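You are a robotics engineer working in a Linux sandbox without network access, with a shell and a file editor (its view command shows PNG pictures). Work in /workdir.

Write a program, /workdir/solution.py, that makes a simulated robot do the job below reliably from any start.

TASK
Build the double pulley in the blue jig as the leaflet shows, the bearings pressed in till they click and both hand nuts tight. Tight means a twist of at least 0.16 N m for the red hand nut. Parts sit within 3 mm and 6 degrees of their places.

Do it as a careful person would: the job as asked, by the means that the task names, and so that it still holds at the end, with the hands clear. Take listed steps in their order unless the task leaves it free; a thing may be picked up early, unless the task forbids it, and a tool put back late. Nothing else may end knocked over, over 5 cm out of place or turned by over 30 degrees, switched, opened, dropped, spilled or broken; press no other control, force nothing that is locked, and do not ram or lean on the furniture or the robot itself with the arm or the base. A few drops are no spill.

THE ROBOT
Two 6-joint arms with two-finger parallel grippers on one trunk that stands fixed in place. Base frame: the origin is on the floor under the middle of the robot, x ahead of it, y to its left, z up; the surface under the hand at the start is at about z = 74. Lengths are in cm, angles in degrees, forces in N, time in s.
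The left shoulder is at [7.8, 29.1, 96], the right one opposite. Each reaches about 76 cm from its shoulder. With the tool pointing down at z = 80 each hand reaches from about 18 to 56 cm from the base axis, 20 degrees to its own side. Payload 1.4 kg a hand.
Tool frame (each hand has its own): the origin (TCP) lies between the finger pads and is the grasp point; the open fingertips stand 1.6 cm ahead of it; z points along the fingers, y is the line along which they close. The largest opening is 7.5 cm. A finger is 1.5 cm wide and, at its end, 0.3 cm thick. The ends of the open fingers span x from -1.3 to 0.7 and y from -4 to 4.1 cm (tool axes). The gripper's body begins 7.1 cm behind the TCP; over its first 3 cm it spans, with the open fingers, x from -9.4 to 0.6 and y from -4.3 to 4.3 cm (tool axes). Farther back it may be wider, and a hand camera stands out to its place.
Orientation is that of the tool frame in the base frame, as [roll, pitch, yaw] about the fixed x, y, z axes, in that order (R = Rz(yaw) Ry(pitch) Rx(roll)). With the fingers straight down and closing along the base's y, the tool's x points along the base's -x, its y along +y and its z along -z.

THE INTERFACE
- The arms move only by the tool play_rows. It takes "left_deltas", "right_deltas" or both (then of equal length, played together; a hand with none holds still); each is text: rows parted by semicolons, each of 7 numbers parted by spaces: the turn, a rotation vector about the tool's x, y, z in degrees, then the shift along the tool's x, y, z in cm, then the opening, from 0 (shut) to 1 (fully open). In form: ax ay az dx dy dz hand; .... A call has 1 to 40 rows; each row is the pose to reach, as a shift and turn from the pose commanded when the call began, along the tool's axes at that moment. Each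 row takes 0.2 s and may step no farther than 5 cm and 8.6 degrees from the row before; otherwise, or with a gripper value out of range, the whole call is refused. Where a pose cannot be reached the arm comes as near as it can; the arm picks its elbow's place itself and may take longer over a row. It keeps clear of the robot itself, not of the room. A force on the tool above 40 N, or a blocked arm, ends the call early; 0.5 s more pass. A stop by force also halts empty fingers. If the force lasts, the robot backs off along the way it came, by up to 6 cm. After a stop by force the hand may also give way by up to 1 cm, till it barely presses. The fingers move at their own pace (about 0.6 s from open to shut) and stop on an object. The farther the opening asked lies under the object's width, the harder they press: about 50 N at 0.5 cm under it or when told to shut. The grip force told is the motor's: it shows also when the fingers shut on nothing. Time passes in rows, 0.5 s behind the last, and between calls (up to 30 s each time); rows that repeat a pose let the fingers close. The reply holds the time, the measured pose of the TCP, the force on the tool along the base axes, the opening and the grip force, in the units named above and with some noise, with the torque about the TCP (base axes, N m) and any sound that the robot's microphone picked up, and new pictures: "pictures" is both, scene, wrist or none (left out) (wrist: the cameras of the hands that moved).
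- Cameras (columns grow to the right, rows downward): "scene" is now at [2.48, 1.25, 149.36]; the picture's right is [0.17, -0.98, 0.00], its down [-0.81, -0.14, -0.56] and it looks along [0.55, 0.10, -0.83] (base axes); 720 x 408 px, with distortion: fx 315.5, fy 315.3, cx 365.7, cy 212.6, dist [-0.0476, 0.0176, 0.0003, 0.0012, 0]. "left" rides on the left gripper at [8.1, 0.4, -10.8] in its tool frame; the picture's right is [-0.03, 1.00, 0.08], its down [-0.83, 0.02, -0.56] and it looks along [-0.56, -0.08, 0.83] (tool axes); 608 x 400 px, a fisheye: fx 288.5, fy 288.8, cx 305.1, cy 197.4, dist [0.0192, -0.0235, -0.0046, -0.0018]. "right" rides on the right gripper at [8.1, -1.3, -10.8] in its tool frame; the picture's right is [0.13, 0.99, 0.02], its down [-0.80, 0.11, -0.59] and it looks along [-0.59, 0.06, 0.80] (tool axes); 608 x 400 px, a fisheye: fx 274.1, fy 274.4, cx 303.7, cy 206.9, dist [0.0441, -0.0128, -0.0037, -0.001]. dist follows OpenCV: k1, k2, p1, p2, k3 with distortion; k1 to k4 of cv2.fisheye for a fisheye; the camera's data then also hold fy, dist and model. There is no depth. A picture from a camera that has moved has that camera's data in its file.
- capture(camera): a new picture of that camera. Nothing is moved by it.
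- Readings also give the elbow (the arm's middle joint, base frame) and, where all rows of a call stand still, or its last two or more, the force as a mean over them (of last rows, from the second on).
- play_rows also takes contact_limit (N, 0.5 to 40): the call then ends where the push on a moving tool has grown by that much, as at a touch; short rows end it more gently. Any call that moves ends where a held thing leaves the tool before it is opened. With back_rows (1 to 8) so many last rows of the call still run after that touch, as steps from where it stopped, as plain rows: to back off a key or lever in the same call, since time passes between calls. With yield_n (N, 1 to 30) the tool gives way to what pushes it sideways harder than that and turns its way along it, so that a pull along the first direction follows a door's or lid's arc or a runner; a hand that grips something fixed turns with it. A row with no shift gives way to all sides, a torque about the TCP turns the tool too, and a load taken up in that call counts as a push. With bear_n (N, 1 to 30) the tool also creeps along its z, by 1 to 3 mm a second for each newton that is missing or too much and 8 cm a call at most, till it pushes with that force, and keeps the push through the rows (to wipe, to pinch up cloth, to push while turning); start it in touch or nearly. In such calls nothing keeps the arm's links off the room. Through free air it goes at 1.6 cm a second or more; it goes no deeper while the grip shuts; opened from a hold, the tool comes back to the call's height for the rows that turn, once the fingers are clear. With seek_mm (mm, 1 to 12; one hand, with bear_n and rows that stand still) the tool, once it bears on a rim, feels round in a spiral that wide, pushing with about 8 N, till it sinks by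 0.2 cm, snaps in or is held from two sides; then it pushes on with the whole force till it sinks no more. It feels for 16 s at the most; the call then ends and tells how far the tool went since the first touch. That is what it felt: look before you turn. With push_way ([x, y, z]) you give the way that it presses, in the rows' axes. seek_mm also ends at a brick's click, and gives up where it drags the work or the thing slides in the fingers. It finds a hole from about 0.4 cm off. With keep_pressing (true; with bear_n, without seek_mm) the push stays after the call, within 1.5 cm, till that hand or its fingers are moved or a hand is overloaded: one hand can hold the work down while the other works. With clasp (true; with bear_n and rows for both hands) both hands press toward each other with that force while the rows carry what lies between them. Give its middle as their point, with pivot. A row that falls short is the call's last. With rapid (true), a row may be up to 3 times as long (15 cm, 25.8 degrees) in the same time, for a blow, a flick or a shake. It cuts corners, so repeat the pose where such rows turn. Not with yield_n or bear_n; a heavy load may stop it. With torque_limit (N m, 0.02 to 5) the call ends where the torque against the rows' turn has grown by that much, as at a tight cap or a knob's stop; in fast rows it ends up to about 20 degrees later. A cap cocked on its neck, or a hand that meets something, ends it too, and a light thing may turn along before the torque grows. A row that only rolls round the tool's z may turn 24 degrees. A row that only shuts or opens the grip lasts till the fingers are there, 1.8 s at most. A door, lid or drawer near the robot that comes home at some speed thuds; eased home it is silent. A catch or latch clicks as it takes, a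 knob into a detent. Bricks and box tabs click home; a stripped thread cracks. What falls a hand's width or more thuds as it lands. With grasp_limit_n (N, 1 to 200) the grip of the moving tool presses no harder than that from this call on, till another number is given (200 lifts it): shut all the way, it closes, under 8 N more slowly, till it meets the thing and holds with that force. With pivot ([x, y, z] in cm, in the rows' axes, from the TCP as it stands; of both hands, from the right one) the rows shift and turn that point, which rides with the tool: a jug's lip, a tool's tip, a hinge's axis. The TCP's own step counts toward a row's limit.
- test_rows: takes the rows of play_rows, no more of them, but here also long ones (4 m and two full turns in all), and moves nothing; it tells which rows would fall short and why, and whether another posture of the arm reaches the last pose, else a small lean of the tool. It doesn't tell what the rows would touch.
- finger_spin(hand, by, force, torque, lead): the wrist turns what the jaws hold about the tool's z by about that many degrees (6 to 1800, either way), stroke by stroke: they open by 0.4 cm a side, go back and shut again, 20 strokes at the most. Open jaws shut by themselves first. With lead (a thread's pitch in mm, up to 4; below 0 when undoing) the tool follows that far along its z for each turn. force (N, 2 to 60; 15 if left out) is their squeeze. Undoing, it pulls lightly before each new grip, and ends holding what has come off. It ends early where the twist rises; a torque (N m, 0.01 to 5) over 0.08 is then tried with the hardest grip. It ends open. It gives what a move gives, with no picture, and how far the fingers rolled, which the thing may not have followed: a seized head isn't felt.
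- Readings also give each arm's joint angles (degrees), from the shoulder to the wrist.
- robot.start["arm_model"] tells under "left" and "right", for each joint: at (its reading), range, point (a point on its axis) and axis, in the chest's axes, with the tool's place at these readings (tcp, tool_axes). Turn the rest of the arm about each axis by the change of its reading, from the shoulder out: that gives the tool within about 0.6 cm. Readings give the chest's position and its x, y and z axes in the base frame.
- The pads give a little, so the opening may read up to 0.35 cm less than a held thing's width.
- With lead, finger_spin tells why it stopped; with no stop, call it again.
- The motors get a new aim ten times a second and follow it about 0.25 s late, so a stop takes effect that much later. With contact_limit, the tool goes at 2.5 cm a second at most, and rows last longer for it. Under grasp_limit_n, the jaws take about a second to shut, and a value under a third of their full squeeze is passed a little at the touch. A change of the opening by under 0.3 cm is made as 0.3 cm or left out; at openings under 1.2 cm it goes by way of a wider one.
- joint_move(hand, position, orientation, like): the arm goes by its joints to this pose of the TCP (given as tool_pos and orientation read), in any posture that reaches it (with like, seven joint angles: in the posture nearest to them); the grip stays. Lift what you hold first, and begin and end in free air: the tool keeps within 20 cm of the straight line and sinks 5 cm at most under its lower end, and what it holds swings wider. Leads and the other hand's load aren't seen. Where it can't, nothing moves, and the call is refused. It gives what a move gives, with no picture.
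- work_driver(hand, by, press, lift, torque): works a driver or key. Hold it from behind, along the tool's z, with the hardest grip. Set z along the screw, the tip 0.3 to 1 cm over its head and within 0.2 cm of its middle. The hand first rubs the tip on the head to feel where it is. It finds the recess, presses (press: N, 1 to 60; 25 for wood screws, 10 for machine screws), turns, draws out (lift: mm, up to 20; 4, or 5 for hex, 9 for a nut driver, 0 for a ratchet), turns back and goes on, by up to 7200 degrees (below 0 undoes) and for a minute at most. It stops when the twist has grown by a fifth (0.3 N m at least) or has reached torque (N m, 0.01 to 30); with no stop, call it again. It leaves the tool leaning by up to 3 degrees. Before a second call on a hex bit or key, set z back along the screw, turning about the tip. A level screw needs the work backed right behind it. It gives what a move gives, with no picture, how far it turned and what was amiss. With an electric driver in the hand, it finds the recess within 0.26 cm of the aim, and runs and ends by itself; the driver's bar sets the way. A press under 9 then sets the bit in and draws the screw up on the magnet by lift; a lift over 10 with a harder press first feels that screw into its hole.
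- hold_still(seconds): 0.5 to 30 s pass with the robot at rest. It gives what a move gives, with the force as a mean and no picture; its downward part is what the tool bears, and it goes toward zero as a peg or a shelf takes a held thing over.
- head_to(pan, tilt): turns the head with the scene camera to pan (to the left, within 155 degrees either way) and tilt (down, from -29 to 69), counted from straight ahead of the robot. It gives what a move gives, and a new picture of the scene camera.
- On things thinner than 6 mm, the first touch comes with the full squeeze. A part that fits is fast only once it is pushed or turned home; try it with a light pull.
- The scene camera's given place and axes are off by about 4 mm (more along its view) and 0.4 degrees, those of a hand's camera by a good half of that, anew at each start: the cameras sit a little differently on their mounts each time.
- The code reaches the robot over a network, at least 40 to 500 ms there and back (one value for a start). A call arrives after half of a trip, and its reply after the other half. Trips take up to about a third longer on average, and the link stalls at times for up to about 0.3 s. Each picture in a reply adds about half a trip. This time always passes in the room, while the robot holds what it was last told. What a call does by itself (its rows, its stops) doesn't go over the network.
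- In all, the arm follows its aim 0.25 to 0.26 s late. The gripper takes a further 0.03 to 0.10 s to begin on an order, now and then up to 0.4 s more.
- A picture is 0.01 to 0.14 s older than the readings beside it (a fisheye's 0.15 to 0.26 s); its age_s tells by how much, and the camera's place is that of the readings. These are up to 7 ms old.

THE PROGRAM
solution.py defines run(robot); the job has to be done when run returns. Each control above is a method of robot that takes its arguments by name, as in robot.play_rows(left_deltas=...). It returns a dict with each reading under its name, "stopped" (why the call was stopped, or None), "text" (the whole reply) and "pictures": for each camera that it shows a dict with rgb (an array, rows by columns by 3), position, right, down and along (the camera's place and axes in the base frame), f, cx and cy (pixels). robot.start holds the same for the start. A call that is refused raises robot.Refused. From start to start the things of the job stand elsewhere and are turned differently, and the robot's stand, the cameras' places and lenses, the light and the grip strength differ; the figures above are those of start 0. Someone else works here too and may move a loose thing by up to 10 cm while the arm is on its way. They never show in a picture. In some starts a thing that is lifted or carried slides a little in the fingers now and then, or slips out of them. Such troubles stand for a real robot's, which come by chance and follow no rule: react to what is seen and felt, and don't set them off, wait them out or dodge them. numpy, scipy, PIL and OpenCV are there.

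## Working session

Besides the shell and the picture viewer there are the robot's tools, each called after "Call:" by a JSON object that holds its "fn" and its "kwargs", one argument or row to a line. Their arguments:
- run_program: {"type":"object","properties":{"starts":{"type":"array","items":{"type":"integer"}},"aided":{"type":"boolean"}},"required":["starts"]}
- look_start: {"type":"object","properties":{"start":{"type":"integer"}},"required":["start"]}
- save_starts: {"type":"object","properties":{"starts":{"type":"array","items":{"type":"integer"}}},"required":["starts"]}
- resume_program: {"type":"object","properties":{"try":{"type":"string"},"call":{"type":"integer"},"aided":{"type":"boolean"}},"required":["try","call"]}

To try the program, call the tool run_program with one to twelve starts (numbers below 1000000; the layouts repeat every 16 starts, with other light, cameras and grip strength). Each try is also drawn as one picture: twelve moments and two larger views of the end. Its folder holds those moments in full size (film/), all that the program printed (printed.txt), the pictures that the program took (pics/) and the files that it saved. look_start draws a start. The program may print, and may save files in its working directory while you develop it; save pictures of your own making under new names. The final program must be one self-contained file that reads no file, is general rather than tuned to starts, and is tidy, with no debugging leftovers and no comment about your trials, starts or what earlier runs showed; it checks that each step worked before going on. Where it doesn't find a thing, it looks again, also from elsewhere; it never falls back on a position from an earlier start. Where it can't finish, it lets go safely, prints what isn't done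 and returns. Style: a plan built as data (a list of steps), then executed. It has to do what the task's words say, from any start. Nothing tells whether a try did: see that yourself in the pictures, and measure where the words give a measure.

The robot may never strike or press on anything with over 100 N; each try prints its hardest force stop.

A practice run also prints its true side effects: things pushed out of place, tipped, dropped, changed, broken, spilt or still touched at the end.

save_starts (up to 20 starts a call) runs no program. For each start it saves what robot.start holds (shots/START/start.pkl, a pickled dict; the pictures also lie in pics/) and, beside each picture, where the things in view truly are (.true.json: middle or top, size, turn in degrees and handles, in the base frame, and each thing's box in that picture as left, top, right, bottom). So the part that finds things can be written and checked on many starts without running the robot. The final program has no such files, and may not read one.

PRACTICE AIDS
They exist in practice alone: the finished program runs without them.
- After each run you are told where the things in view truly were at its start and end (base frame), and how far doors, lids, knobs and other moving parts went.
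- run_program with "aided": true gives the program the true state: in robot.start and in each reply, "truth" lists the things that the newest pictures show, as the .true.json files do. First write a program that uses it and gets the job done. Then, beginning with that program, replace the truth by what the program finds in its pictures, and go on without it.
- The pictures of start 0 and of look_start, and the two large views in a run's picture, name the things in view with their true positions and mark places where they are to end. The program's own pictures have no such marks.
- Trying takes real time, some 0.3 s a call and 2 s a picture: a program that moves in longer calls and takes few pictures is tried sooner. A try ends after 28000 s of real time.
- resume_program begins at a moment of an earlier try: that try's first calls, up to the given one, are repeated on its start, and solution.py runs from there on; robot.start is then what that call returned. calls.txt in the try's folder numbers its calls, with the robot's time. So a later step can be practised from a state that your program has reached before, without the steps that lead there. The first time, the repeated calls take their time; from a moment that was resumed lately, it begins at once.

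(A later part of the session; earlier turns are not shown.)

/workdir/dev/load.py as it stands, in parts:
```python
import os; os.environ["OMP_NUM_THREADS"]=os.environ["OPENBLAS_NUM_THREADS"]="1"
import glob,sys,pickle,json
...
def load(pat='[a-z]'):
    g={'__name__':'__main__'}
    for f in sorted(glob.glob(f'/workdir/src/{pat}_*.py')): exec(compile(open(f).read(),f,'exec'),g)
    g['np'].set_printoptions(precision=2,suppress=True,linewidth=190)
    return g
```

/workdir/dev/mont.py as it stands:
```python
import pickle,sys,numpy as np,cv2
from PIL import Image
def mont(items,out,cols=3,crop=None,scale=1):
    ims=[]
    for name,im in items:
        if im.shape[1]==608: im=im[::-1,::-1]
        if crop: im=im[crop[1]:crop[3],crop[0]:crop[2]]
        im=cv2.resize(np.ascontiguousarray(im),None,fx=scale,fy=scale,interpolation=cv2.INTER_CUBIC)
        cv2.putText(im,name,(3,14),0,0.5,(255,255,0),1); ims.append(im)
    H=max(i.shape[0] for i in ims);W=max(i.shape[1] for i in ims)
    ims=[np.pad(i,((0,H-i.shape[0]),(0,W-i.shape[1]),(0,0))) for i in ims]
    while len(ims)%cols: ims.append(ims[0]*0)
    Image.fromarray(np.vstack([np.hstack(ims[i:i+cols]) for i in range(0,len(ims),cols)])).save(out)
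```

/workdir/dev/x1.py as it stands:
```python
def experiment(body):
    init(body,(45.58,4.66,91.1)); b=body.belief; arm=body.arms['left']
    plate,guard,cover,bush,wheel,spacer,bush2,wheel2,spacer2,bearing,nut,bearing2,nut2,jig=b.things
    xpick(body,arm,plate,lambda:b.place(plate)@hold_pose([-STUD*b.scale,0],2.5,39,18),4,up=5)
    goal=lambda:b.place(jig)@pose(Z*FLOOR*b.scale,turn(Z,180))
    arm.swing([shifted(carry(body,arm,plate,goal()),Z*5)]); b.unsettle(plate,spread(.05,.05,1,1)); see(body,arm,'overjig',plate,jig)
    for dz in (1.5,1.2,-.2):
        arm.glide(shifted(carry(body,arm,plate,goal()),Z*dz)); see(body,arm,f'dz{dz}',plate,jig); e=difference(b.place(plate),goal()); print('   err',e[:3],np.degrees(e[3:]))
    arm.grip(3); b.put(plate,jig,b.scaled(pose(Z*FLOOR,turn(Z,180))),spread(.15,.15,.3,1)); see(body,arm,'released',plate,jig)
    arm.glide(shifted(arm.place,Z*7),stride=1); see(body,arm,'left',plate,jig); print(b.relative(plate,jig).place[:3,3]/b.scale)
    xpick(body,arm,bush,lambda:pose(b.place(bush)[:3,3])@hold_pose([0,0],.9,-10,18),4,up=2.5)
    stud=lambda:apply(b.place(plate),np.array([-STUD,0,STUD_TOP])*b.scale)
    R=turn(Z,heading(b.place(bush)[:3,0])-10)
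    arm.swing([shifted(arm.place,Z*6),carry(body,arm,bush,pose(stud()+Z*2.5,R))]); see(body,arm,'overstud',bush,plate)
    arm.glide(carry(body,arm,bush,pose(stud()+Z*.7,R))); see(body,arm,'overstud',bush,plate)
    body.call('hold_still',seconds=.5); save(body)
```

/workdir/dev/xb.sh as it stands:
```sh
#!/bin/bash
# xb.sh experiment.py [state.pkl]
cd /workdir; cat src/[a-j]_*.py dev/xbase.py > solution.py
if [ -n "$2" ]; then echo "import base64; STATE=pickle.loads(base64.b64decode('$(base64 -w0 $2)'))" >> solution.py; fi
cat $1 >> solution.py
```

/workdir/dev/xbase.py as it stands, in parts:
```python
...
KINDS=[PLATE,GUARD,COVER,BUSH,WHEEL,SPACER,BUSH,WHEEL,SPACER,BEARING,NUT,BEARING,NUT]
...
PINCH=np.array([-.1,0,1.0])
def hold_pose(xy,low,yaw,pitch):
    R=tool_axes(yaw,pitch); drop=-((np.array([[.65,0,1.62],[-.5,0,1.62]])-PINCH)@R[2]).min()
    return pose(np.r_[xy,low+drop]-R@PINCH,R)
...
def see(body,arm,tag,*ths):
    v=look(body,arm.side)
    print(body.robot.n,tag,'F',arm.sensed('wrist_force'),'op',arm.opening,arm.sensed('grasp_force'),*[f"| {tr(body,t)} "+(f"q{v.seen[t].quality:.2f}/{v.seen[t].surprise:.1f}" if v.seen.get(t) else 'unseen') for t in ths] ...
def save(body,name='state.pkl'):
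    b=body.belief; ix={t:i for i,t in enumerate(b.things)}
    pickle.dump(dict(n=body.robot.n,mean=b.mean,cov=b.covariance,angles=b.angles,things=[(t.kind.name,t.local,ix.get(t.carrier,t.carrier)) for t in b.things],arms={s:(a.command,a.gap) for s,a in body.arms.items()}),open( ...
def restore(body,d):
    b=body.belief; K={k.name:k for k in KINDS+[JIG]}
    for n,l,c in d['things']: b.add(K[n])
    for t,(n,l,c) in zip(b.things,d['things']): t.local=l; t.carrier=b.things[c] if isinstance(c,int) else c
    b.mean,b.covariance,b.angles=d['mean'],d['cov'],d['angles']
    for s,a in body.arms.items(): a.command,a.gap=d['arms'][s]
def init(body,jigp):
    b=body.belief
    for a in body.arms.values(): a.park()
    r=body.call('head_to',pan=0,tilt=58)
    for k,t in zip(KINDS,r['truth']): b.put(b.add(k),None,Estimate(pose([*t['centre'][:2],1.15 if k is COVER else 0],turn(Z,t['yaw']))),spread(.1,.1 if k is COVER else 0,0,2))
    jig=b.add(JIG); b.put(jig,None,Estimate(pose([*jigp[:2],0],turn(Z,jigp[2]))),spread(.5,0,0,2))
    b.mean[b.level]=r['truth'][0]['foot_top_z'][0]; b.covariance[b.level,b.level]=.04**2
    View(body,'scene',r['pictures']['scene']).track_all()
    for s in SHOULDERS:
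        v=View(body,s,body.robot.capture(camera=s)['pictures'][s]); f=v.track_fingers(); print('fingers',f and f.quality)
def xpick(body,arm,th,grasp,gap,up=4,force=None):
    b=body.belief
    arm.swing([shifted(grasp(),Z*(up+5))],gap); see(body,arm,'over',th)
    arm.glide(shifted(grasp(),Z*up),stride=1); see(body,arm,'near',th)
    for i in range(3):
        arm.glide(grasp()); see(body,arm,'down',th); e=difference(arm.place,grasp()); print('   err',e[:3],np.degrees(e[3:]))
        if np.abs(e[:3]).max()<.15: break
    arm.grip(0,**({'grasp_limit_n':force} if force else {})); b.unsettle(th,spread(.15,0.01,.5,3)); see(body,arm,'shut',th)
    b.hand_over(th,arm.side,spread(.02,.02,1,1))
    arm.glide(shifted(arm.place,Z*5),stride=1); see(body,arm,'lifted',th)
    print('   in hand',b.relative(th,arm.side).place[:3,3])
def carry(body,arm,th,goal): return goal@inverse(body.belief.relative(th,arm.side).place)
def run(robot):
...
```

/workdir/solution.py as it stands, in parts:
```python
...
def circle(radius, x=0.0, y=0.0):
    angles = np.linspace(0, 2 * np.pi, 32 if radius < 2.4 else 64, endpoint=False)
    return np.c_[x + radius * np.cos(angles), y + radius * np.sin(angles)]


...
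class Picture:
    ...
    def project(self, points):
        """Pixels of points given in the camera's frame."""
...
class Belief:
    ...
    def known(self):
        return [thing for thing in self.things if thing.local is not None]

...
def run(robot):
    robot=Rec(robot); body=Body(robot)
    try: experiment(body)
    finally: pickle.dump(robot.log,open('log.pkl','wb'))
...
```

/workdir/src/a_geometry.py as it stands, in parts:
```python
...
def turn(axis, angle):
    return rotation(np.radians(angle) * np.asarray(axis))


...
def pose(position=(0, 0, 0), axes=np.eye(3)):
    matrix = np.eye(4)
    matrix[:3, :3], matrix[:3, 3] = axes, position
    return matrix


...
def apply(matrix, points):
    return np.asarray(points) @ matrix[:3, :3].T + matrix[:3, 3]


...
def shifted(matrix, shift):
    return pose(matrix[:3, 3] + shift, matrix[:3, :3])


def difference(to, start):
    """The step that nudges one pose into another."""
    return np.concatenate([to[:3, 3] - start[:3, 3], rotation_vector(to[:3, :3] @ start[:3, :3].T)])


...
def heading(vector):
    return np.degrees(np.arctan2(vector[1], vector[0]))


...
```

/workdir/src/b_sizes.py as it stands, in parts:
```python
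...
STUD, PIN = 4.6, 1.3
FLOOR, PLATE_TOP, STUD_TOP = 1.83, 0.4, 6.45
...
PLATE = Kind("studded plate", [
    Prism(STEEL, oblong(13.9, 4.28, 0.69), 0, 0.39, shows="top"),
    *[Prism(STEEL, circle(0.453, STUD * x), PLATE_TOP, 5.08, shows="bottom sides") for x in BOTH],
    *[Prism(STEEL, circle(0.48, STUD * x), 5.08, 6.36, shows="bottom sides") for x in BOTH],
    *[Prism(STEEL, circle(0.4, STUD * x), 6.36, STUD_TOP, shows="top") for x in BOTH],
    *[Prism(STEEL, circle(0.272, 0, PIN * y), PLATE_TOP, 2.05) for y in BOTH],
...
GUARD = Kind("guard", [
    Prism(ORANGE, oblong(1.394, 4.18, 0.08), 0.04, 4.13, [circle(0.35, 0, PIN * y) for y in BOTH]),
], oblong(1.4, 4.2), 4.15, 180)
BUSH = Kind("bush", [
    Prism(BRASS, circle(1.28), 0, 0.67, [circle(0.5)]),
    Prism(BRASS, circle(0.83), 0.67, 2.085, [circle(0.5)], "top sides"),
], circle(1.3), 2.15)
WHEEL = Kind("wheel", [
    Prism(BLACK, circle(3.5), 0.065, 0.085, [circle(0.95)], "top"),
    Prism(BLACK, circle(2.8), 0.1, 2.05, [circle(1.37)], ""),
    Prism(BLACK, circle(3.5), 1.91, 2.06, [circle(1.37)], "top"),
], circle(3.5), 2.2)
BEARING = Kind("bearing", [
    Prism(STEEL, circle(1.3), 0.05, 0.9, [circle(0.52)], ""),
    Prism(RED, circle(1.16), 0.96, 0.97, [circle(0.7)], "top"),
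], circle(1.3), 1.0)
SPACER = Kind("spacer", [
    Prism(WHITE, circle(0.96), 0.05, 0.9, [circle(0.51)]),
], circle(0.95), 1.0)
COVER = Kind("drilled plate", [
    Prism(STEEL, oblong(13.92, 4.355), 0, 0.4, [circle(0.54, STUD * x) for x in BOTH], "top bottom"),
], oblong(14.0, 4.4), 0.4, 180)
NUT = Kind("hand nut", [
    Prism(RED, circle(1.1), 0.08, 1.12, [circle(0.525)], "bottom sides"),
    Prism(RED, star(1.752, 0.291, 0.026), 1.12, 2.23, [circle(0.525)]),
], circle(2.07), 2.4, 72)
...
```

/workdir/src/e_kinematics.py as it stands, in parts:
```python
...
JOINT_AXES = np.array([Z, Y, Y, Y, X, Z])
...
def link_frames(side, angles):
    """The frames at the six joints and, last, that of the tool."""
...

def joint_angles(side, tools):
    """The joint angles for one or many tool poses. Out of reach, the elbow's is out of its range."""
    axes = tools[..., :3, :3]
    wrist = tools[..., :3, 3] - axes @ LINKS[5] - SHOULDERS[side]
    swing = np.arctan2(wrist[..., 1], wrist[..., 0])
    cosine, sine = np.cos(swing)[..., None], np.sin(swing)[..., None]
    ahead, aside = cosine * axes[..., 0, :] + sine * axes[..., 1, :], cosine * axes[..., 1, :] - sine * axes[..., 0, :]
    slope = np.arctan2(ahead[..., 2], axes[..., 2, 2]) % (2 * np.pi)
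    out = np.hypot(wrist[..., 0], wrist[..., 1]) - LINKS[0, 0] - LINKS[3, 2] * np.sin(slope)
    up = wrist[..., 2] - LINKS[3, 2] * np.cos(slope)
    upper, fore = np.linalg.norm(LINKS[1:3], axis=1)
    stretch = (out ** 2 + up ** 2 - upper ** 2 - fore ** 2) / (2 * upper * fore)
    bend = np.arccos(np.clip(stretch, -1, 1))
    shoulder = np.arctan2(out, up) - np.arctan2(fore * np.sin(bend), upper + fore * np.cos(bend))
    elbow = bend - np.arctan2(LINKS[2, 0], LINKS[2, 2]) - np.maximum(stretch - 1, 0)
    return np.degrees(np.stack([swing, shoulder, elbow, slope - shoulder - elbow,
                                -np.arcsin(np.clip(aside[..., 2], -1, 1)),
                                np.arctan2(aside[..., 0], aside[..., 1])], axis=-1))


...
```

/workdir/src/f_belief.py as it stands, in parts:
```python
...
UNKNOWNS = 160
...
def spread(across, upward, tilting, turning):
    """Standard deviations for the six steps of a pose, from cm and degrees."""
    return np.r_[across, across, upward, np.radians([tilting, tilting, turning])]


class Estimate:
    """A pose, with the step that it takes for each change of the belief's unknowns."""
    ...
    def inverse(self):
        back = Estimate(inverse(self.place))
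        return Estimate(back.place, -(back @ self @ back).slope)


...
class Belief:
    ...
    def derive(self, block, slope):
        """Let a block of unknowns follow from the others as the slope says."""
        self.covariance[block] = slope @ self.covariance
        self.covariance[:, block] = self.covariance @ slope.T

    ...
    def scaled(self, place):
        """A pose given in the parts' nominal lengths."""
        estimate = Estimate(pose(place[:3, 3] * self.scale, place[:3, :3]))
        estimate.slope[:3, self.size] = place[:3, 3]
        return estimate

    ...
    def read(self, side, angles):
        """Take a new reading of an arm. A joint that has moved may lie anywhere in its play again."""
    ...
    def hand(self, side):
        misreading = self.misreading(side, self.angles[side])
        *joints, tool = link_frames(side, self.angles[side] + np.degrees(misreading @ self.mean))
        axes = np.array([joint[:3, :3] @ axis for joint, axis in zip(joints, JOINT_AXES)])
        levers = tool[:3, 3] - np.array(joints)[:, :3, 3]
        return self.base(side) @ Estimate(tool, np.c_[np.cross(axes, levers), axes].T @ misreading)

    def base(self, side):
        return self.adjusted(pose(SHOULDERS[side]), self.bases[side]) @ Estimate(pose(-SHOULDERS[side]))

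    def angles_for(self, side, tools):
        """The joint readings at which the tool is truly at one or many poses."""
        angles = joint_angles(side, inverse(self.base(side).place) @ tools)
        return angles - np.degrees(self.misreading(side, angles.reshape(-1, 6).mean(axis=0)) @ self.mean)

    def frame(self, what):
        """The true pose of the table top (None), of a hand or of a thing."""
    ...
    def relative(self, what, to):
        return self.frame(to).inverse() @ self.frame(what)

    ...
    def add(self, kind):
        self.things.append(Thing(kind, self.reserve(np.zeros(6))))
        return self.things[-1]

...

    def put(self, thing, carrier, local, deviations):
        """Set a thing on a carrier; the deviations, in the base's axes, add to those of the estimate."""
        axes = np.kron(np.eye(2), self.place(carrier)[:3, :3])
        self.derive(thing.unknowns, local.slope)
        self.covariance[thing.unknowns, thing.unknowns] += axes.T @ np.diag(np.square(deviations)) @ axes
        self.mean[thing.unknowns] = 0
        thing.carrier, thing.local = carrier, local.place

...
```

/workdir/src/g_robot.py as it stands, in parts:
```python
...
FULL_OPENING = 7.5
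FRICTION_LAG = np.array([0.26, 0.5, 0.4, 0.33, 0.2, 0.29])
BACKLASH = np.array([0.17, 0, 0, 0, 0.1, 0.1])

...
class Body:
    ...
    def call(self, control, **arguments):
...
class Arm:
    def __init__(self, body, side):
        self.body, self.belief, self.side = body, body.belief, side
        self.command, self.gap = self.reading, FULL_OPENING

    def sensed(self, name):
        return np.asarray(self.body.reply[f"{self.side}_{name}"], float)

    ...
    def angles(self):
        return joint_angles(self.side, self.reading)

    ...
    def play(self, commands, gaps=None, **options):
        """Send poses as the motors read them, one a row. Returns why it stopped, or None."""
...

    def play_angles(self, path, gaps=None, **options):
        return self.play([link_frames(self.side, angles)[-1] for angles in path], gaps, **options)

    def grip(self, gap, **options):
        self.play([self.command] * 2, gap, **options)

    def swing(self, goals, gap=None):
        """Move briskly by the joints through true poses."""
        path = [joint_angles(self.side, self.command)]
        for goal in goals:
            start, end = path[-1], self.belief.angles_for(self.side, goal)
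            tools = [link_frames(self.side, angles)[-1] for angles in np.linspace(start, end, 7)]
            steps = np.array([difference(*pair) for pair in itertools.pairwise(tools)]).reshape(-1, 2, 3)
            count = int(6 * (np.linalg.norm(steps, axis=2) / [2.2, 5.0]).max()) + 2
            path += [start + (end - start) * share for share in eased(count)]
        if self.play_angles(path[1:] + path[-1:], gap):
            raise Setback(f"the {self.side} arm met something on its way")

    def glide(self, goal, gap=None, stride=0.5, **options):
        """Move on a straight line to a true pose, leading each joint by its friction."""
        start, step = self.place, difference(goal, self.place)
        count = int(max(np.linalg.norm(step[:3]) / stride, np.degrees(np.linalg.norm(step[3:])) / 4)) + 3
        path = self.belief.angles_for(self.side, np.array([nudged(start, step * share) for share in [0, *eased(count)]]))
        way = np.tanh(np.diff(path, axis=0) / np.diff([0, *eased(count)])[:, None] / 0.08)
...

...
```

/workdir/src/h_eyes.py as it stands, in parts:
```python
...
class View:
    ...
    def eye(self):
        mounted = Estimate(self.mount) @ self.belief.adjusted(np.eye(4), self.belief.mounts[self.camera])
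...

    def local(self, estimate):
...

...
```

View /workdir/dev/v0.png

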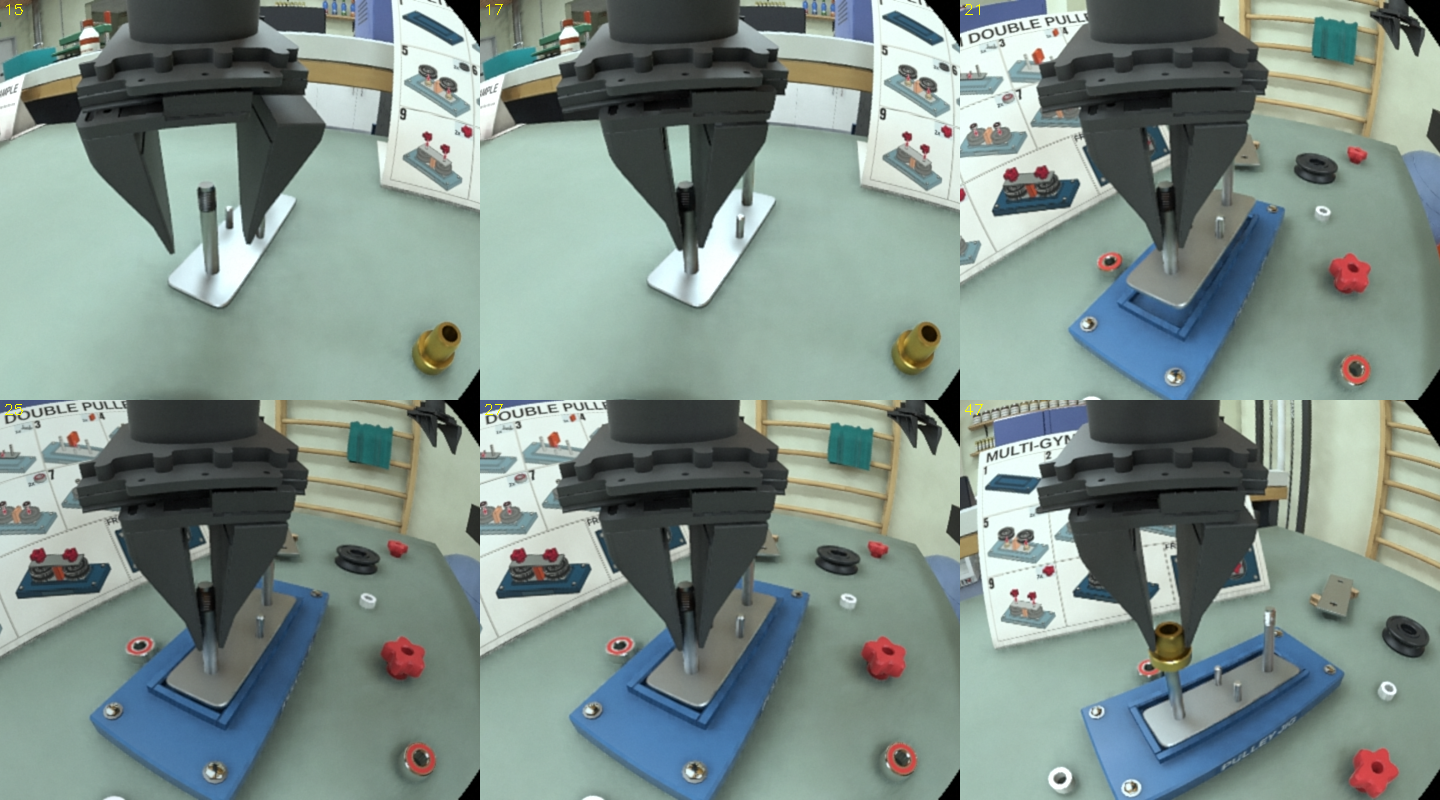

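```bash
cd /workdir && python3 - <<'EOF'
import re
p='src/e_kinematics.py'; s=open(p).read()
s=s.replace('''def joint_angles(side, tools):''','''def joint_slopes(frames, point=(0, 0, 0)):
    """The step of a point on the tool for a radian of each joint, as six columns."""
    axes = np.array([frame[:3, :3] @ axis for frame, axis in zip(frames, JOINT_AXES)])
    levers = apply(frames[-1], point) - np.array(frames[:-1])[:, :3, 3]
    return np.c_[np.cross(axes, levers), axes].T


def joint_angles(side, tools):''')
open(p,'w').write(s)
p='src/f_belief.py'; s=open(p).read()
a=s.index("        *joints, tool = link_frames"); b=s.index("    def base(self")
s=s[:a]+'''        frames = link_frames(side, self.angles[side] + np.degrees(misreading @ self.mean))
        return self.base(side) @ Estimate(frames[-1], joint_slopes(frames) @ misreading)

'''+s[b:]
open(p,'w').write(s)
p='src/g_robot.py'; s=open(p).read()
s=s.replace('''BACKLASH =''','''STIFFNESS = np.radians([8000, 8000, 8000, 1000, 1000, 1000])  # N cm for a degree
BACKLASH =''')
s=s.replace('''        self.command, self.gap = self.reading, FULL_OPENING
''','''        self.command, self.gap = self.reading, FULL_OPENING
        self.weight, self.weight_at = 0.0, np.zeros(3)
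''')
s=s.replace('''    def play_angles(self, path, gaps=None, **options):
        return self.play([link_frames(self.side, angles)[-1] for angles in path], gaps, **options)
''','''    def strain(self, angles, force, point):
        """How far the soft joints must be told to go on for a point on the tool to exert a force."""
        return force @ joint_slopes(link_frames(self.side, angles), point)[:3] / STIFFNESS

    def play_angles(self, path, gaps=None, **options):
        path = [angles + self.strain(angles, self.weight * Z, self.weight_at) for angles in path]
        return self.play([link_frames(self.side, angles)[-1] for angles in path], gaps, **options)
''')
s=s.replace("path = [joint_angles(self.side, self.command)]","path = [self.angles]")
open(p,'w').write(s)
p='dev/xbase.py'; s=open(p).read()
s=s.replace('''    arm.glide(shifted(arm.place,Z*5),stride=1); see(body,arm,'lifted',th)
''','''    arm.weight=WT[th.kind]*b.scale**3; arm.weight_at=apply(b.relative(th,arm.side).place,[0,0,1.])
    g=shifted(arm.place,Z*5); q=b.angles_for(arm.side,g); arm.glide(g,stride=1); print('   lift err',arm.angles-q,'per N',arm.strain(q,Z,arm.weight_at)); see(body,arm,'lifted',th)
''').replace("PINCH=","WT={PLATE:2.7,GUARD:.25,COVER:1.9,BUSH:.35,WHEEL:.7,SPACER:.03,BEARING:.25,NUT:.15}\nPINCH=",1)
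open(p,'w').write(s)
p='dev/x1.py'; s=open(p).read()
s=s.replace("    arm.grip(3); b.put","    arm.weight=0; arm.play_angles([arm.angles]); see(body,arm,'unloaded',plate,jig); arm.grip(3); b.put")
open(p,'w').write(s)
EOF
dev/xb.sh dev/x1.py
```

```text
(no output)
```

Call:
{"fn": "run_program", "kwargs": {
  "starts": [6],
  "aided": true
}}

```text
start 6: the program ran to its end; ended at 84 s after 46 calls; force stops 0; side effects: pb bush0 is still touched; picture: runs/011_start6/film.png
truly, at the start (base frame, cm): studded side plate middle [54.4, 37.4, 76.4], turned -11.0 degrees; orange cable guard middle [33.5, 27.5, 75.3], turned -29.0 degrees; drilled side plate middle [51.9, -21.8, 74.6], turned -65.0 degrees; brass bush middle [46.6, 24.8, 74.3], turned -55.0 degrees; black pulley wheel middle [37.9, 35.9, 74.3], turned -4.0 degrees; white spacer middle [45.1, 19.1, 73.7], turned 48.0 degrees; brass bush middle [31.6, 13.5, 74.3], turned 45.0 degrees; black pulley wheel middle [39.2, -21.2, 74.3], turned 107.0 degrees; white spacer middle [36.8, -9.8, 73.7], turned -110.0 degrees; ball bearing middle [53.0, 8.4, 73.7], turned -149.0 degrees; red hand nut middle [32.4, -31.1, 74.4], turned -173.0 degrees; ball bearing middle [30.9, 8.7, 73.7], turned -105.0 degrees; red hand nut middle [33.0, 0.2, 74.4], turned 67.0 degrees; plate rest middle [52.2, -22.1, 73.8], turned -92.0 degrees
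truly, at the end (base frame, cm): studded side plate middle [45.6, 4.4, 78.7], turned -89.0 degrees; orange cable guard middle [33.5, 27.5, 75.3], turned -29.0 degrees; drilled side plate middle [51.9, -21.8, 74.6], turned -65.0 degrees; brass bush middle [45.5, 8.7, 83.0], turned -66.0 degrees; black pulley wheel middle [37.9, 35.9, 74.3], turned -4.0 degrees; white spacer middle [45.1, 19.1, 73.7], turned 48.0 degrees; brass bush middle [31.6, 13.5, 74.3], turned 45.0 degrees; black pulley wheel middle [39.2, -21.2, 74.3], turned 107.0 degrees; white spacer middle [36.8, -9.8, 73.7], turned -110.0 degrees; ball bearing middle [53.0, 8.4, 73.7], turned -149.0 degrees; red hand nut middle [32.4, -31.1, 74.4], turned -173.0 degrees; ball bearing middle [30.9, 8.7, 73.7], turned -105.0 degrees; red hand nut middle [33.0, 0.2, 74.4], turned 67.0 degrees; leaflet middle [72.0, 3.9, 86.0], turned -99.0 degrees; plate rest middle [52.2, -22.1, 73.8], turned -92.0 degrees
.49] no truth q0.51/1.3
   err [ 0.10 -0.14  1.46] [ 0.15 -0.44  0.23]
21 dz1.2 F [ 4.60 -3.40 -2.90] op 0.88 57.0 | studded plate [45.63  4.66 79.41] y-88.9 t0.5 true [45.7, 4.4, 79.2] y-89 t0 q0.60/3.5 | jig [45.57  4.70 74.49] no truth q0.54/0.9
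   err [ 0.08 -0.03  1.21] [ 0.06 -0.49  0.15]
23 dz-0.2 F [ 0.10  0.60  2.00] op 0.88 57.0 | studded plate [45.52  4.48 79.00] y-89.3 t0.7 true [45.7, 4.3, 78.9] y-89 t1 q0.64/2.7 | jig [45.57  4.70 74.49] no truth q0.56/0.9
   err [-0.04 -0.26  0.80] [-0.73 -0.17 -0.16]
25 unloaded F [ 1.50  0.70 -0.40] op 0.88 57.0 | studded plate [45.52  4.57 78.99] y-89.2 t0.6 true [45.7, 4.3, 78.9] y-89 t1 q0.58/3.2 | jig [45.58  4.70 74.49] no truth q0.53/0.7
27 released F [-1.10  0.00  1.00] op 2.98 0.1 | studded plate [45.71  4.42 78.43] y-88.9 t0.6 true [45.6, 4.4, 78.7] y-89 t3 q0.50/3.3 | jig [45.58  4.70 74.49] no truth q0.46/0.9
29 left F [ 1.20 -0.30  0.00] op 2.98 0.1 | studded plate [45.71  4.43 78.43] y-88.9 t0.6 true [45.6, 4.4, 78.7] y-89 t3 q0.64/6.5 | jig [45.58  4.70 74.49] no truth q0.61/1.1
[-0.31 -0.11  2.06]
31 over F [ 1.30  0.10 -0.40] op 3.98 0.1 | bush [46.68 24.82 74.34] y-56.0 t0.0 true [46.6, 24.8, 74.3] y-55 t0 q0.66/1.1
33 near F [-2.00  0.30  1.30] op 3.98 0.1 | bush [46.65 24.81 74.34] y-55.8 t0.0 true [46.6, 24.8, 74.3] y-55 t0 q0.69/1.2
35 down F [ 2.80 -0.30 -1.70] op 3.98 0.1 | bush [46.65 24.80 74.34] y-55.8 t0.0 true [46.6, 24.8, 74.3] y-55 t0 q0.64/0.8
   err [-0.16 -0.06 -0.15] [ 0.24  0.43  0.04]
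37 down F [-0.20  0.60 -0.40] op 3.98 0.1 | bush [46.65 24.80 74.34] y-55.7 t0.0 true [46.6, 24.8, 74.3] y-55 t0 q0.68/1.0
   err [-0.13  0.03 -0.04] [ 0.26  0.10 -0.24]
39 shut F [-0.70  0.10  0.50] op 1.62 56.9 | bush [46.64 24.80 74.34] y-56.9 t0.3 true [46.6, 24.7, 74.3] y-55 t0 q0.69/0.7
   lift err [ 0.01  0.14 -0.01 -0.23  0.02  0.00] per N [ 0.00 -0.28 -0.19 -0.29  0.02 -0.00]
41 lifted F [ 1.50 -0.20  0.50] op 1.62 56.8 | bush [46.64 24.77 79.26] y-57.2 t0.8 true [46.6, 24.7, 79.2] y-56 t0 q0.67/0.8
   in hand [ 0.33 -0.01  2.65]
43 overstud F [-0.70  0.80 -0.50] op 1.62 56.7 | bush [45.58  9.10 85.21] y-67.3 t0.1 true [45.6, 9.0, 85.1] y-66 t1 q0.64/1.7 | studded plate [45.69  4.41 78.42] y-88.9 t0.6 true [45.6, 4.4, 78.7] y-89 t3 q0.61/9.6
45 overstud F [-2.70  1.60 -1.30] op 1.62 57.1 | bush [45.41  8.73 83.14] y-66.9 t0.3 true [45.5, 8.7, 83.0] y-66 t1 q0.51/3.9 | studded plate [45.69  4.42 78.42] y-88.8 t0.6 true [45.6, 4.4, 78.7] y-89 t3 q0.62/10.8
saved state.pkl at call 46
```

```bash
cd /workdir && cat > dev/replay.py <<'EOF'
# replay.py RUN [solution]: runs a program against the logged replies; collects views
import os; os.environ["OMP_NUM_THREADS"]=os.environ["OPENBLAS_NUM_THREADS"]="1"
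import sys,pickle,io,contextlib,numpy as np,cv2
sys.path.insert(0,'/workdir/dev')
from mont import mont
class End(BaseException): pass
def replay(run,sol=None,upto=10**9,quiet=True,hook=None):
    L=pickle.load(open(f'/workdir/runs/{run}/log.pkl','rb')); sol=sol or f'/workdir/runs/{run}/solution.py'
    st=run.split('start')[1]
    class Fake:
        class Refused(Exception): pass
        start=pickle.load(open(f'/workdir/runs/{run}/start.pkl' if os.path.exists(f'/workdir/runs/{run}/start.pkl') else f'/workdir/shots/{st}/start.pkl','rb')); n=0
        def __getattr__(s,name):
            def f(**kw):
                if Fake.n>=min(len(L),upto) or L[Fake.n][0]!=name: raise End()
                Fake.n+=1; return L[Fake.n-1][2]
            return f
    g={'__name__':'__main__'}; exec(compile(open(sol).read(),sol,'exec'),g); views={}
    old=g['View'].track_all
    def ta(self,*a,**k):
        if hook: hook(g,Fake.n,self)
        r=old(self,*a,**k); views[Fake.n]=(self.picture,self.solids(),[(t.kind,self.seen.get(t)) for t in self.belief.known()]); return r
    g['View'].track_all=ta; cwd=os.getcwd(); os.makedirs('/tmp/rp',exist_ok=True); os.chdir('/tmp/rp')
    try:
        with contextlib.redirect_stdout(io.StringIO()) if quiet else contextlib.nullcontext(): g['run'](Fake())
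    except End: pass
    os.chdir(cwd); return g,L,views
def draw(g,raw,view,focus=None,size=520,half=None,sighted=False,only=None,dots=True):
    pic,solids,seen=view; outs=[]
    for i,(k,s) in enumerate(seen):
        if only is not None and i not in only: continue
        o=g['Outline'](pic,k.prisms,s.place if sighted and s else solids[i][1],solids[:i]+solids[i+1:])
        if o.count: outs.append((i,o.pixels))
    if focus is None: c=np.array(raw.shape[1::-1])/2; h=half or 200
    elif isinstance(focus,int): px=dict(outs)[focus]; c=(px.max(0)+px.min(0))/2; h=half or (px.max(0)-px.min(0)).max()/2+8
    else: c=pic.project(g['apply'](solids[focus[0]][1],focus[1])); h=half or 50
    sc=size/2/h*(-1 if pic.fisheye else 1); A=np.array([[sc,0,size/2-sc*c[0]],[0,sc,size/2-sc*c[1]]]); im=cv2.warpAffine(raw,A,(size,size),flags=cv2.INTER_CUBIC)
    for i,px in outs if dots else []:
        for u in px: cv2.circle(im,tuple(int(a) for a in (A@[*u,1])*16),13,[(255,0,0),(255,255,0),(0,255,255),(255,0,255),(0,255,0)][i%5 if i<13 else 1],-1,cv2.LINE_AA,4)
    return im
def rgb(L,n): return list(L[n-1][2]['pictures'].values())[0]['rgb']
EOF
cat > dev/t2.py <<'EOF'
from replay import *
g,L,V=replay('011_start6')
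mont([(str(n),draw(g,rgb(L,n),V[n],f,half=h)) for n in (21,23) for f,h in (((0,[-5,0,0]),55),((0,[4.6,0,2]),40),((0,[-4.6,0,4]),40))],'/workdir/dev/v0.png')
EOF
cd dev && python3 t2.py; head -16 ../runs/011_start6/printed.txt
```

```text
fingers 0.6558743539699124
fingers 0.4683076060185117
7 over F [-1.20  0.50 -0.50] op 4.0 0.1 | studded plate [54.43 37.40 76.42] y-10.9 t0.0 true [54.4, 37.4, 76.4] y-11 t0 q0.89/1.1
9 near F [-2.60 -0.30 -0.30] op 4.0 0.1 | studded plate [54.39 37.36 76.42] y-11.0 t0.0 true [54.4, 37.4, 76.4] y-11 t0 q0.89/1.5
11 down F [-0.20 -0.40 -0.20] op 4.0 0.0 | studded plate [54.38 37.36 76.43] y-11.1 t0.0 true [54.4, 37.4, 76.4] y-11 t0 q0.82/1.1
   err [-0.11 -0.04  0.09] [ 0.07  0.22 -0.05]
13 shut F [-0.40  0.60  0.40] op 0.87 56.8 | studded plate [54.35 37.37 76.43] y-11.2 t0.1 true [54.4, 37.4, 76.4] y-11 t0 q0.87/0.4
   lift err [-0.03  0.04  0.18 -0.53 -0.01  0.01] per N [ 0.00 -0.34 -0.23 -0.53  0.07 -0.06]
15 lifted F [ 1.70  0.80 -2.30] op 0.87 57.4 | studded plate [54.42 37.41 81.31] y-11.1 t0.3 true [54.4, 37.4, 81.2] y-11 t0 q0.87/1.2
   in hand [-2.46 -2.81  5.30]
17 overjig F [ 0.60  0.10 -3.20] op 0.88 57.1 | studded plate [45.49  4.80 82.74] y-88.6 t0.9 true [45.6, 4.6, 82.7] y-88 t1 q0.59/3.3 | jig [45.57  4.70 74.49] no truth q0.54/2.7
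19 dz1.5 F [ 0.00 -0.60 -2.20] op 0.88 57.3 | studded plate [45.64  4.55 79.66] y-88.8 t0.5 true [45.7, 4.3, 79.5] y-89 t0 q0.59/3.1 | jig [45.57  4.70 74.49] no truth q0.51/1.3
   err [ 0.10 -0.14  1.46] [ 0.15 -0.44  0.23]
21 dz1.2 F [ 4.60 -3.40 -2.90] op 0.88 57.0 | studded plate [45.63  4.66 79.41] y-88.9 t0.5 true [45.7, 4.4, 79.2] y-89 t0 q0.60/3.5 | jig [45.57  4.70 74.49] no truth q0.54/0.9
   err [ 0.08 -0.03  1.21] [ 0.06 -0.49  0.15]
23 dz-0.2 F [ 0.10  0.60  2.00] op 0.88 57.0 | studded plate [45.52  4.48 79.00] y-89.3 t0.7 true [45.7, 4.3, 78.9] y-89 t1 q0.64/2.7 | jig [45.57  4.70 74.49] no truth q0.56/0.9
```

View /workdir/dev/v0.png

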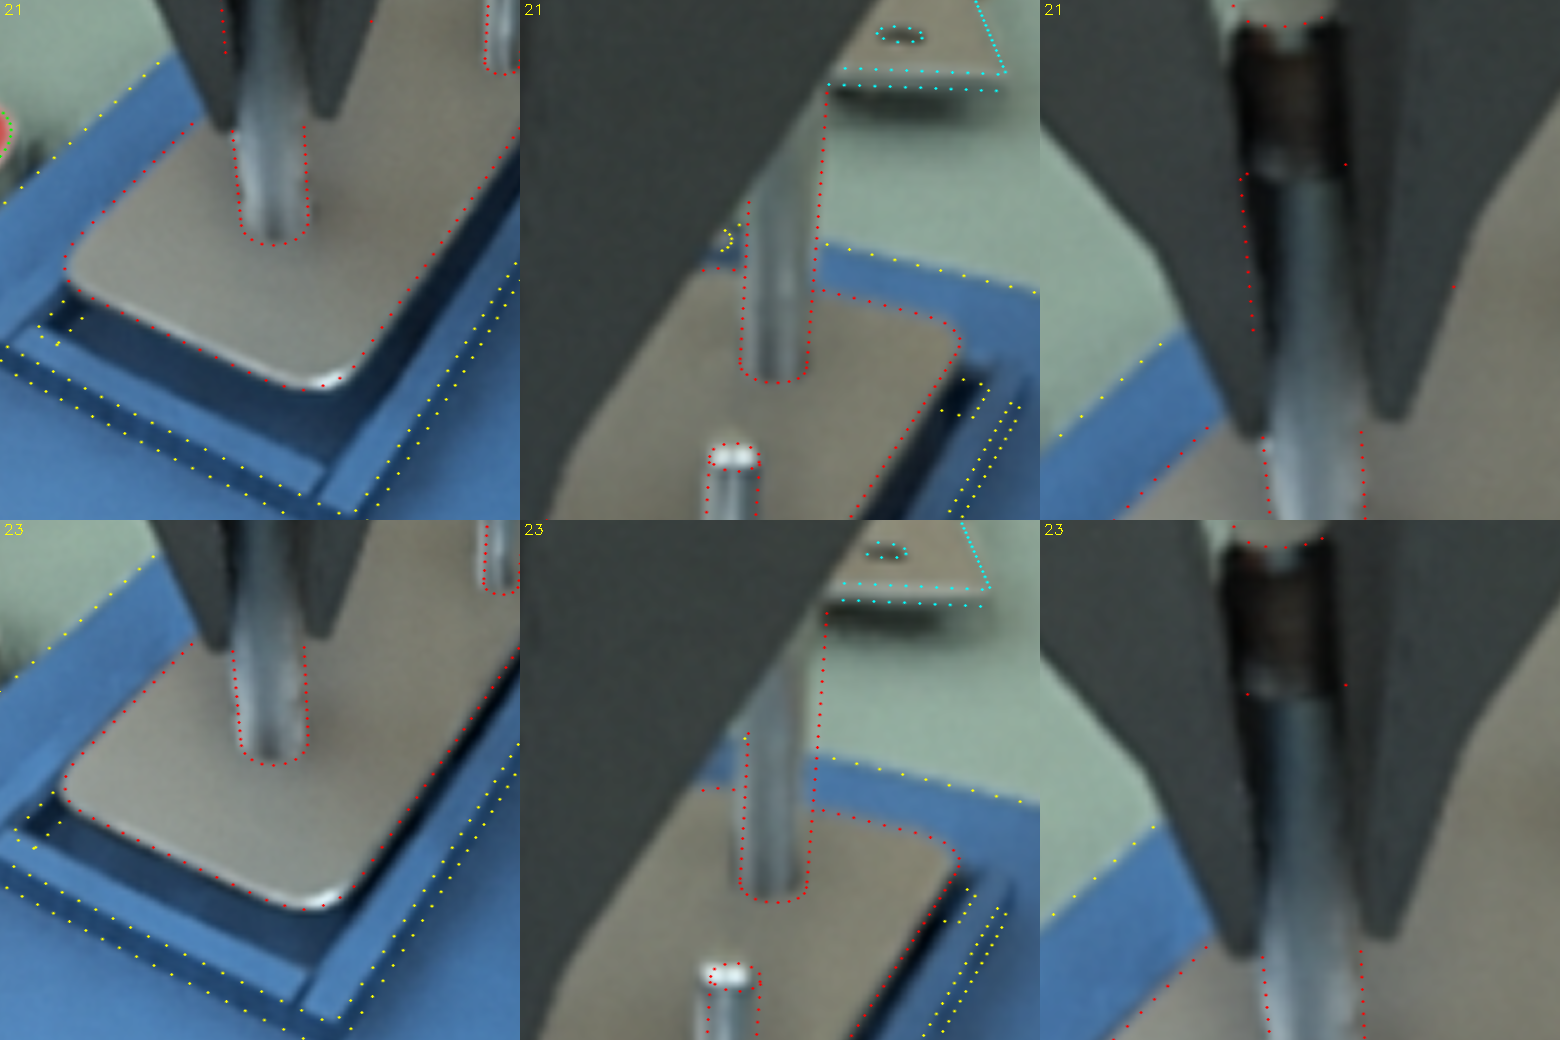

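```bash
cd /workdir && python3 - <<'EOF'
p='src/f_belief.py'; s=open(p).read()
a=s.index("    def put(self")
s=s[:a]+'''    def put(self, thing, carrier, local):
        self.derive(thing.unknowns, local.slope)
        self.mean[thing.unknowns] = 0
        thing.carrier, thing.local = carrier, local.place

    def hand_over(self, thing, carrier):
        self.put(thing, carrier, self.relative(thing, carrier))

    def unsettle(self, thing, deviations, about=None):
        """Allow that a thing has stirred by so much, in the axes and about the origin of a pose."""
        place = self.place(thing)
        about = pose(place[:3, 3]) if about is None else about
        stirred = (Estimate(inverse(self.place(thing.carrier)) @ about) @ Estimate(np.eye(4), np.eye(6, UNKNOWNS))
                   @ Estimate(inverse(about) @ place))
        root = stirred.slope[:, :6] * deviations
        self.covariance[thing.unknowns, thing.unknowns] += root @ root.T


'''
open(p,'w').write(s)
p='dev/xbase.py'; s=open(p).read()
s=s.replace("for k,t in zip(KINDS,r['truth']): b.put(b.add(k),","for k,t in zip(KINDS,r['truth']): xput(b,b.add(k),").replace("b.put(jig,None","xput(b,jig,None")
s=s.replace("b.hand_over(th,arm.side,spread(.02,.02,1,1))","b.hand_over(th,arm.side); stir(body,arm,th)")
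s=s.replace("def carry(","""def xput(b,t,c,l,d): b.put(t,c,l); b.unsettle(t,d)
def stir(body,arm,th,k=1): body.belief.unsettle(th,k*np.r_[.015,.01,.015,np.radians([.4,1,.4])],arm.place@pose(PINCH))
def down(arm): return [float(v) for v in -arm.place[2,:3]]
def carry(""")
s=s.replace("(a.command,a.gap) for","(a.command,a.gap,a.weight,a.weight_at) for").replace("a.command,a.gap=d","a.command,a.gap,a.weight,a.weight_at=d")
open(p,'w').write(s)
EOF
cat > dev/x1.py <<'EOF'
def experiment(body):
    init(body,(45.58,4.66,91.1)); b=body.belief; arm=body.arms['left']
    plate,guard,cover,bush,wheel,spacer,bush2,wheel2,spacer2,bearing,nut,bearing2,nut2,jig=b.things
    xpick(body,arm,plate,lambda:b.place(plate)@hold_pose([-STUD*b.scale,0],2.5,39,18),4,up=5)
    goal=lambda:b.place(jig)@pose(Z*FLOOR*b.scale,turn(Z,180))
    arm.swing([shifted(carry(body,arm,plate,goal()),Z*5)]); stir(body,arm,plate); see(body,arm,'overjig',plate,jig)
    for dz in (1.5,1.2):
        arm.glide(shifted(carry(body,arm,plate,goal()),Z*dz-Y*.1)); see(body,arm,f'dz{dz}',plate,jig); e=difference(b.place(plate),goal()); print('   err',e[:3],np.degrees(e[3:]))
    arm.play([arm.command]*5,bear_n=6,seek_mm=6,push_way=down(arm)); print(body.reply['text']); stir(body,arm,plate); see(body,arm,'sought',plate,jig)
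    arm.weight=0; arm.grip(3); xput(b,plate,jig,b.scaled(pose(Z*FLOOR,turn(Z,180))),spread(.15,.15,.3,1)); see(body,arm,'released',plate,jig); print(difference(arm.reading,arm.command))
    arm.glide(shifted(arm.place,Z*7),stride=1); see(body,arm,'left',plate,jig); print(b.relative(plate,jig).place[:3,3]/b.scale); print(difference(arm.reading,arm.command))
    T=arm.reading; body.call('joint_move',hand='left',position=T[:3,3].tolist(),orientation=arm.sensed('orientation').tolist()); arm.command=T
    xpick(body,arm,bush,lambda:pose(b.place(bush)[:3,3])@hold_pose([0,0],.9,-10,18),4,up=2.5)
    stud=lambda:apply(b.place(plate),np.array([-STUD,0,STUD_TOP])*b.scale)
    R=turn(Z,heading(b.place(bush)[:3,0])-10)
    arm.swing([shifted(arm.place,Z*6),carry(body,arm,bush,pose(stud()+Z*2.5,R))]); see(body,arm,'overstud',bush,plate)
    arm.glide(carry(body,arm,bush,pose(stud()+Z*.7,R))); see(body,arm,'overstud',bush,plate)
    body.call('hold_still',seconds=.5); save(body)
EOF
dev/xb.sh dev/x1.py
```

```text
(no output)
```

Call:
{"fn": "run_program", "kwargs": {
  "starts": [6],
  "aided": true
}}

```text
start 6: the program ran to its end; ended at 99 s after 45 calls; force stops 0; side effects: pb bush0 is still touched; picture: runs/012_start6/film.png
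truly, at the start (base frame, cm): studded side plate middle [54.4, 37.4, 76.4], turned -11.0 degrees; orange cable guard middle [33.5, 27.5, 75.3], turned -29.0 degrees; drilled side plate middle [51.9, -21.8, 74.6], turned -65.0 degrees; brass bush middle [46.6, 24.8, 74.3], turned -55.0 degrees; black pulley wheel middle [37.9, 35.9, 74.3], turned -4.0 degrees; white spacer middle [45.1, 19.1, 73.7], turned 48.0 degrees; brass bush middle [31.6, 13.5, 74.3], turned 45.0 degrees; black pulley wheel middle [39.2, -21.2, 74.3], turned 107.0 degrees; white spacer middle [36.8, -9.8, 73.7], turned -110.0 degrees; ball bearing middle [53.0, 8.4, 73.7], turned -149.0 degrees; red hand nut middle [32.4, -31.1, 74.4], turned -173.0 degrees; ball bearing middle [30.9, 8.7, 73.7], turned -105.0 degrees; red hand nut middle [33.0, 0.2, 74.4], turned 67.0 degrees; plate rest middle [52.2, -22.1, 73.8], turned -92.0 degrees
truly, at the end (base frame, cm): studded side plate middle [45.9, 2.6, 79.0], turned -84.0 degrees; orange cable guard middle [33.5, 27.5, 75.3], turned -29.0 degrees; drilled side plate middle [51.9, -21.8, 74.6], turned -65.0 degrees; brass bush middle [45.3, 9.2, 82.9], turned -66.0 degrees; black pulley wheel middle [37.9, 35.9, 74.3], turned -4.0 degrees; white spacer middle [45.1, 19.1, 73.7], turned 48.0 degrees; brass bush middle [31.6, 13.5, 74.3], turned 45.0 degrees; black pulley wheel middle [39.2, -21.2, 74.3], turned 107.0 degrees; white spacer middle [36.8, -9.8, 73.7], turned -110.0 degrees; ball bearing middle [53.0, 8.4, 73.7], turned -149.0 degrees; red hand nut middle [32.4, -31.1, 74.4], turned -173.0 degrees; ball bearing middle [30.9, 8.7, 73.7], turned -105.0 degrees; red hand nut middle [33.0, 0.2, 74.4], turned 67.0 degrees; leaflet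 middle [72.0, 3.9, 86.0], turned -99.0 degrees; plate rest middle [52.2, -22.1, 73.8], turned -92.0 degrees
.36, -0.26]
right_moment: [0.0, 0.01, -0.02]
right_opening: 7.5
right_grasp_force: 0.1
right_joint angles: [-56.9, 14.7, 0.0, 88.1, 77.1, 90.1, -1.8]
right_elbow: [10.81, -37.32, 121.48]
left joints allow a turn about the tool's z of: [100.0, -140.0]
the left tool went since the first touch: [0.18, -0.18, -0.11]
chest position: [-0.0, -0.01, 96.0]
chest axes: [[1.0, 0.0, 0.0002], [0.0, 1.0, 0.0], [-0.0002, 0.0, 1.0]]
head pan, tilt: [0.0, 58.0]
23 sought F [ 1.70  2.20  8.70] op 0.88 57.1 | studded plate [46.05  4.04 79.06] y-88.7 t3.8 true [46.2, 3.9, 79.0] y-88 t3 q0.59/3.6 | jig [45.57  4.70 74.49] no truth q0.55/1.9
25 released F [ 0.60  0.60  1.40] op 2.97 0.0 | studded plate [45.57  4.70 78.20] y-89.1 t0.0 true [46.3, 3.9, 79.0] y-88 t0 q0.25/1.7 | jig [45.57  4.70 74.49] no truth q0.42/3.5
[-0.32  0.10 -1.33 -0.01 -0.05  0.00]
27 left F [-0.50  0.40  0.30] op 2.97 0.1 | studded plate [45.57  4.70 78.20] y-89.1 t0.0 true [45.9, 2.6, 79.0] y-84 t8 q0.23/1.2 | jig [45.57  4.70 74.49] no truth q0.49/1.4
[ 0.00  0.00  1.83]
[-1.75 -0.04 -3.12  0.01  0.00 -0.01]
30 over F [-1.00  0.00 -1.50] op 3.97 0.1 | bush [46.68 24.82 74.34] y-56.0 t0.0 true [46.6, 24.8, 74.3] y-55 t0 q0.68/1.2
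32 near F [ 3.70 -0.30 -1.20] op 3.97 0.0 | bush [46.66 24.81 74.34] y-55.9 t0.0 true [46.6, 24.8, 74.3] y-55 t0 q0.70/1.6
34 down F [ 0.00 -0.50  0.10] op 3.97 0.0 | bush [46.66 24.81 74.34] y-55.9 t0.0 true [46.6, 24.8, 74.3] y-55 t0 q0.63/0.8
   err [-0.21  0.13 -0.07] [-0.04  0.26  0.19]
36 down F [ 1.30  0.00 -0.70] op 3.97 0.0 | bush [46.66 24.80 74.34] y-56.0 t0.0 true [46.6, 24.8, 74.3] y-55 t0 q0.66/1.0
   err [ 0.10  0.02 -0.01] [-0.02 -0.17 -0.14]
38 shut F [ 0.70  0.80  0.40] op 1.62 56.7 | bush [46.67 24.83 74.34] y-56.2 t0.3 true [46.6, 24.8, 74.3] y-55 t0 q0.66/1.4
   lift err [ 0.01  0.17  0.35 -0.49  0.05  0.10] per N [ 0.00 -0.28 -0.19 -0.28  0.02 -0.00]
40 lifted F [ 1.00 -1.20 -0.90] op 1.62 56.8 | bush [46.57 24.80 79.12] y-55.8 t1.1 true [46.5, 24.7, 79.1] y-56 t0 q0.66/1.1
   in hand [ 0.50 -0.01  2.57]
42 overstud F [-0.40 -0.20 -0.70] op 1.62 57.1 | bush [45.51  9.15 84.94] y-65.7 t0.3 true [45.5, 9.2, 84.9] y-66 t1 q0.62/1.3 | studded plate [45.55  4.69 78.20] y-89.0 t0.0 true [45.9, 2.6, 79.0] y-84 t8 q0.22/2.4
44 overstud F [ 0.90  0.00  0.10] op 1.62 57.0 | bush [45.38  9.19 82.94] y-66.1 t0.3 true [45.3, 9.2, 82.9] y-66 t1 q0.53/2.7 | studded plate [45.55  4.69 78.20] y-89.0 t0.0 true [45.9, 2.6, 79.0] y-84 t8 q0.21/2.1
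saved state.pkl at call 45
```

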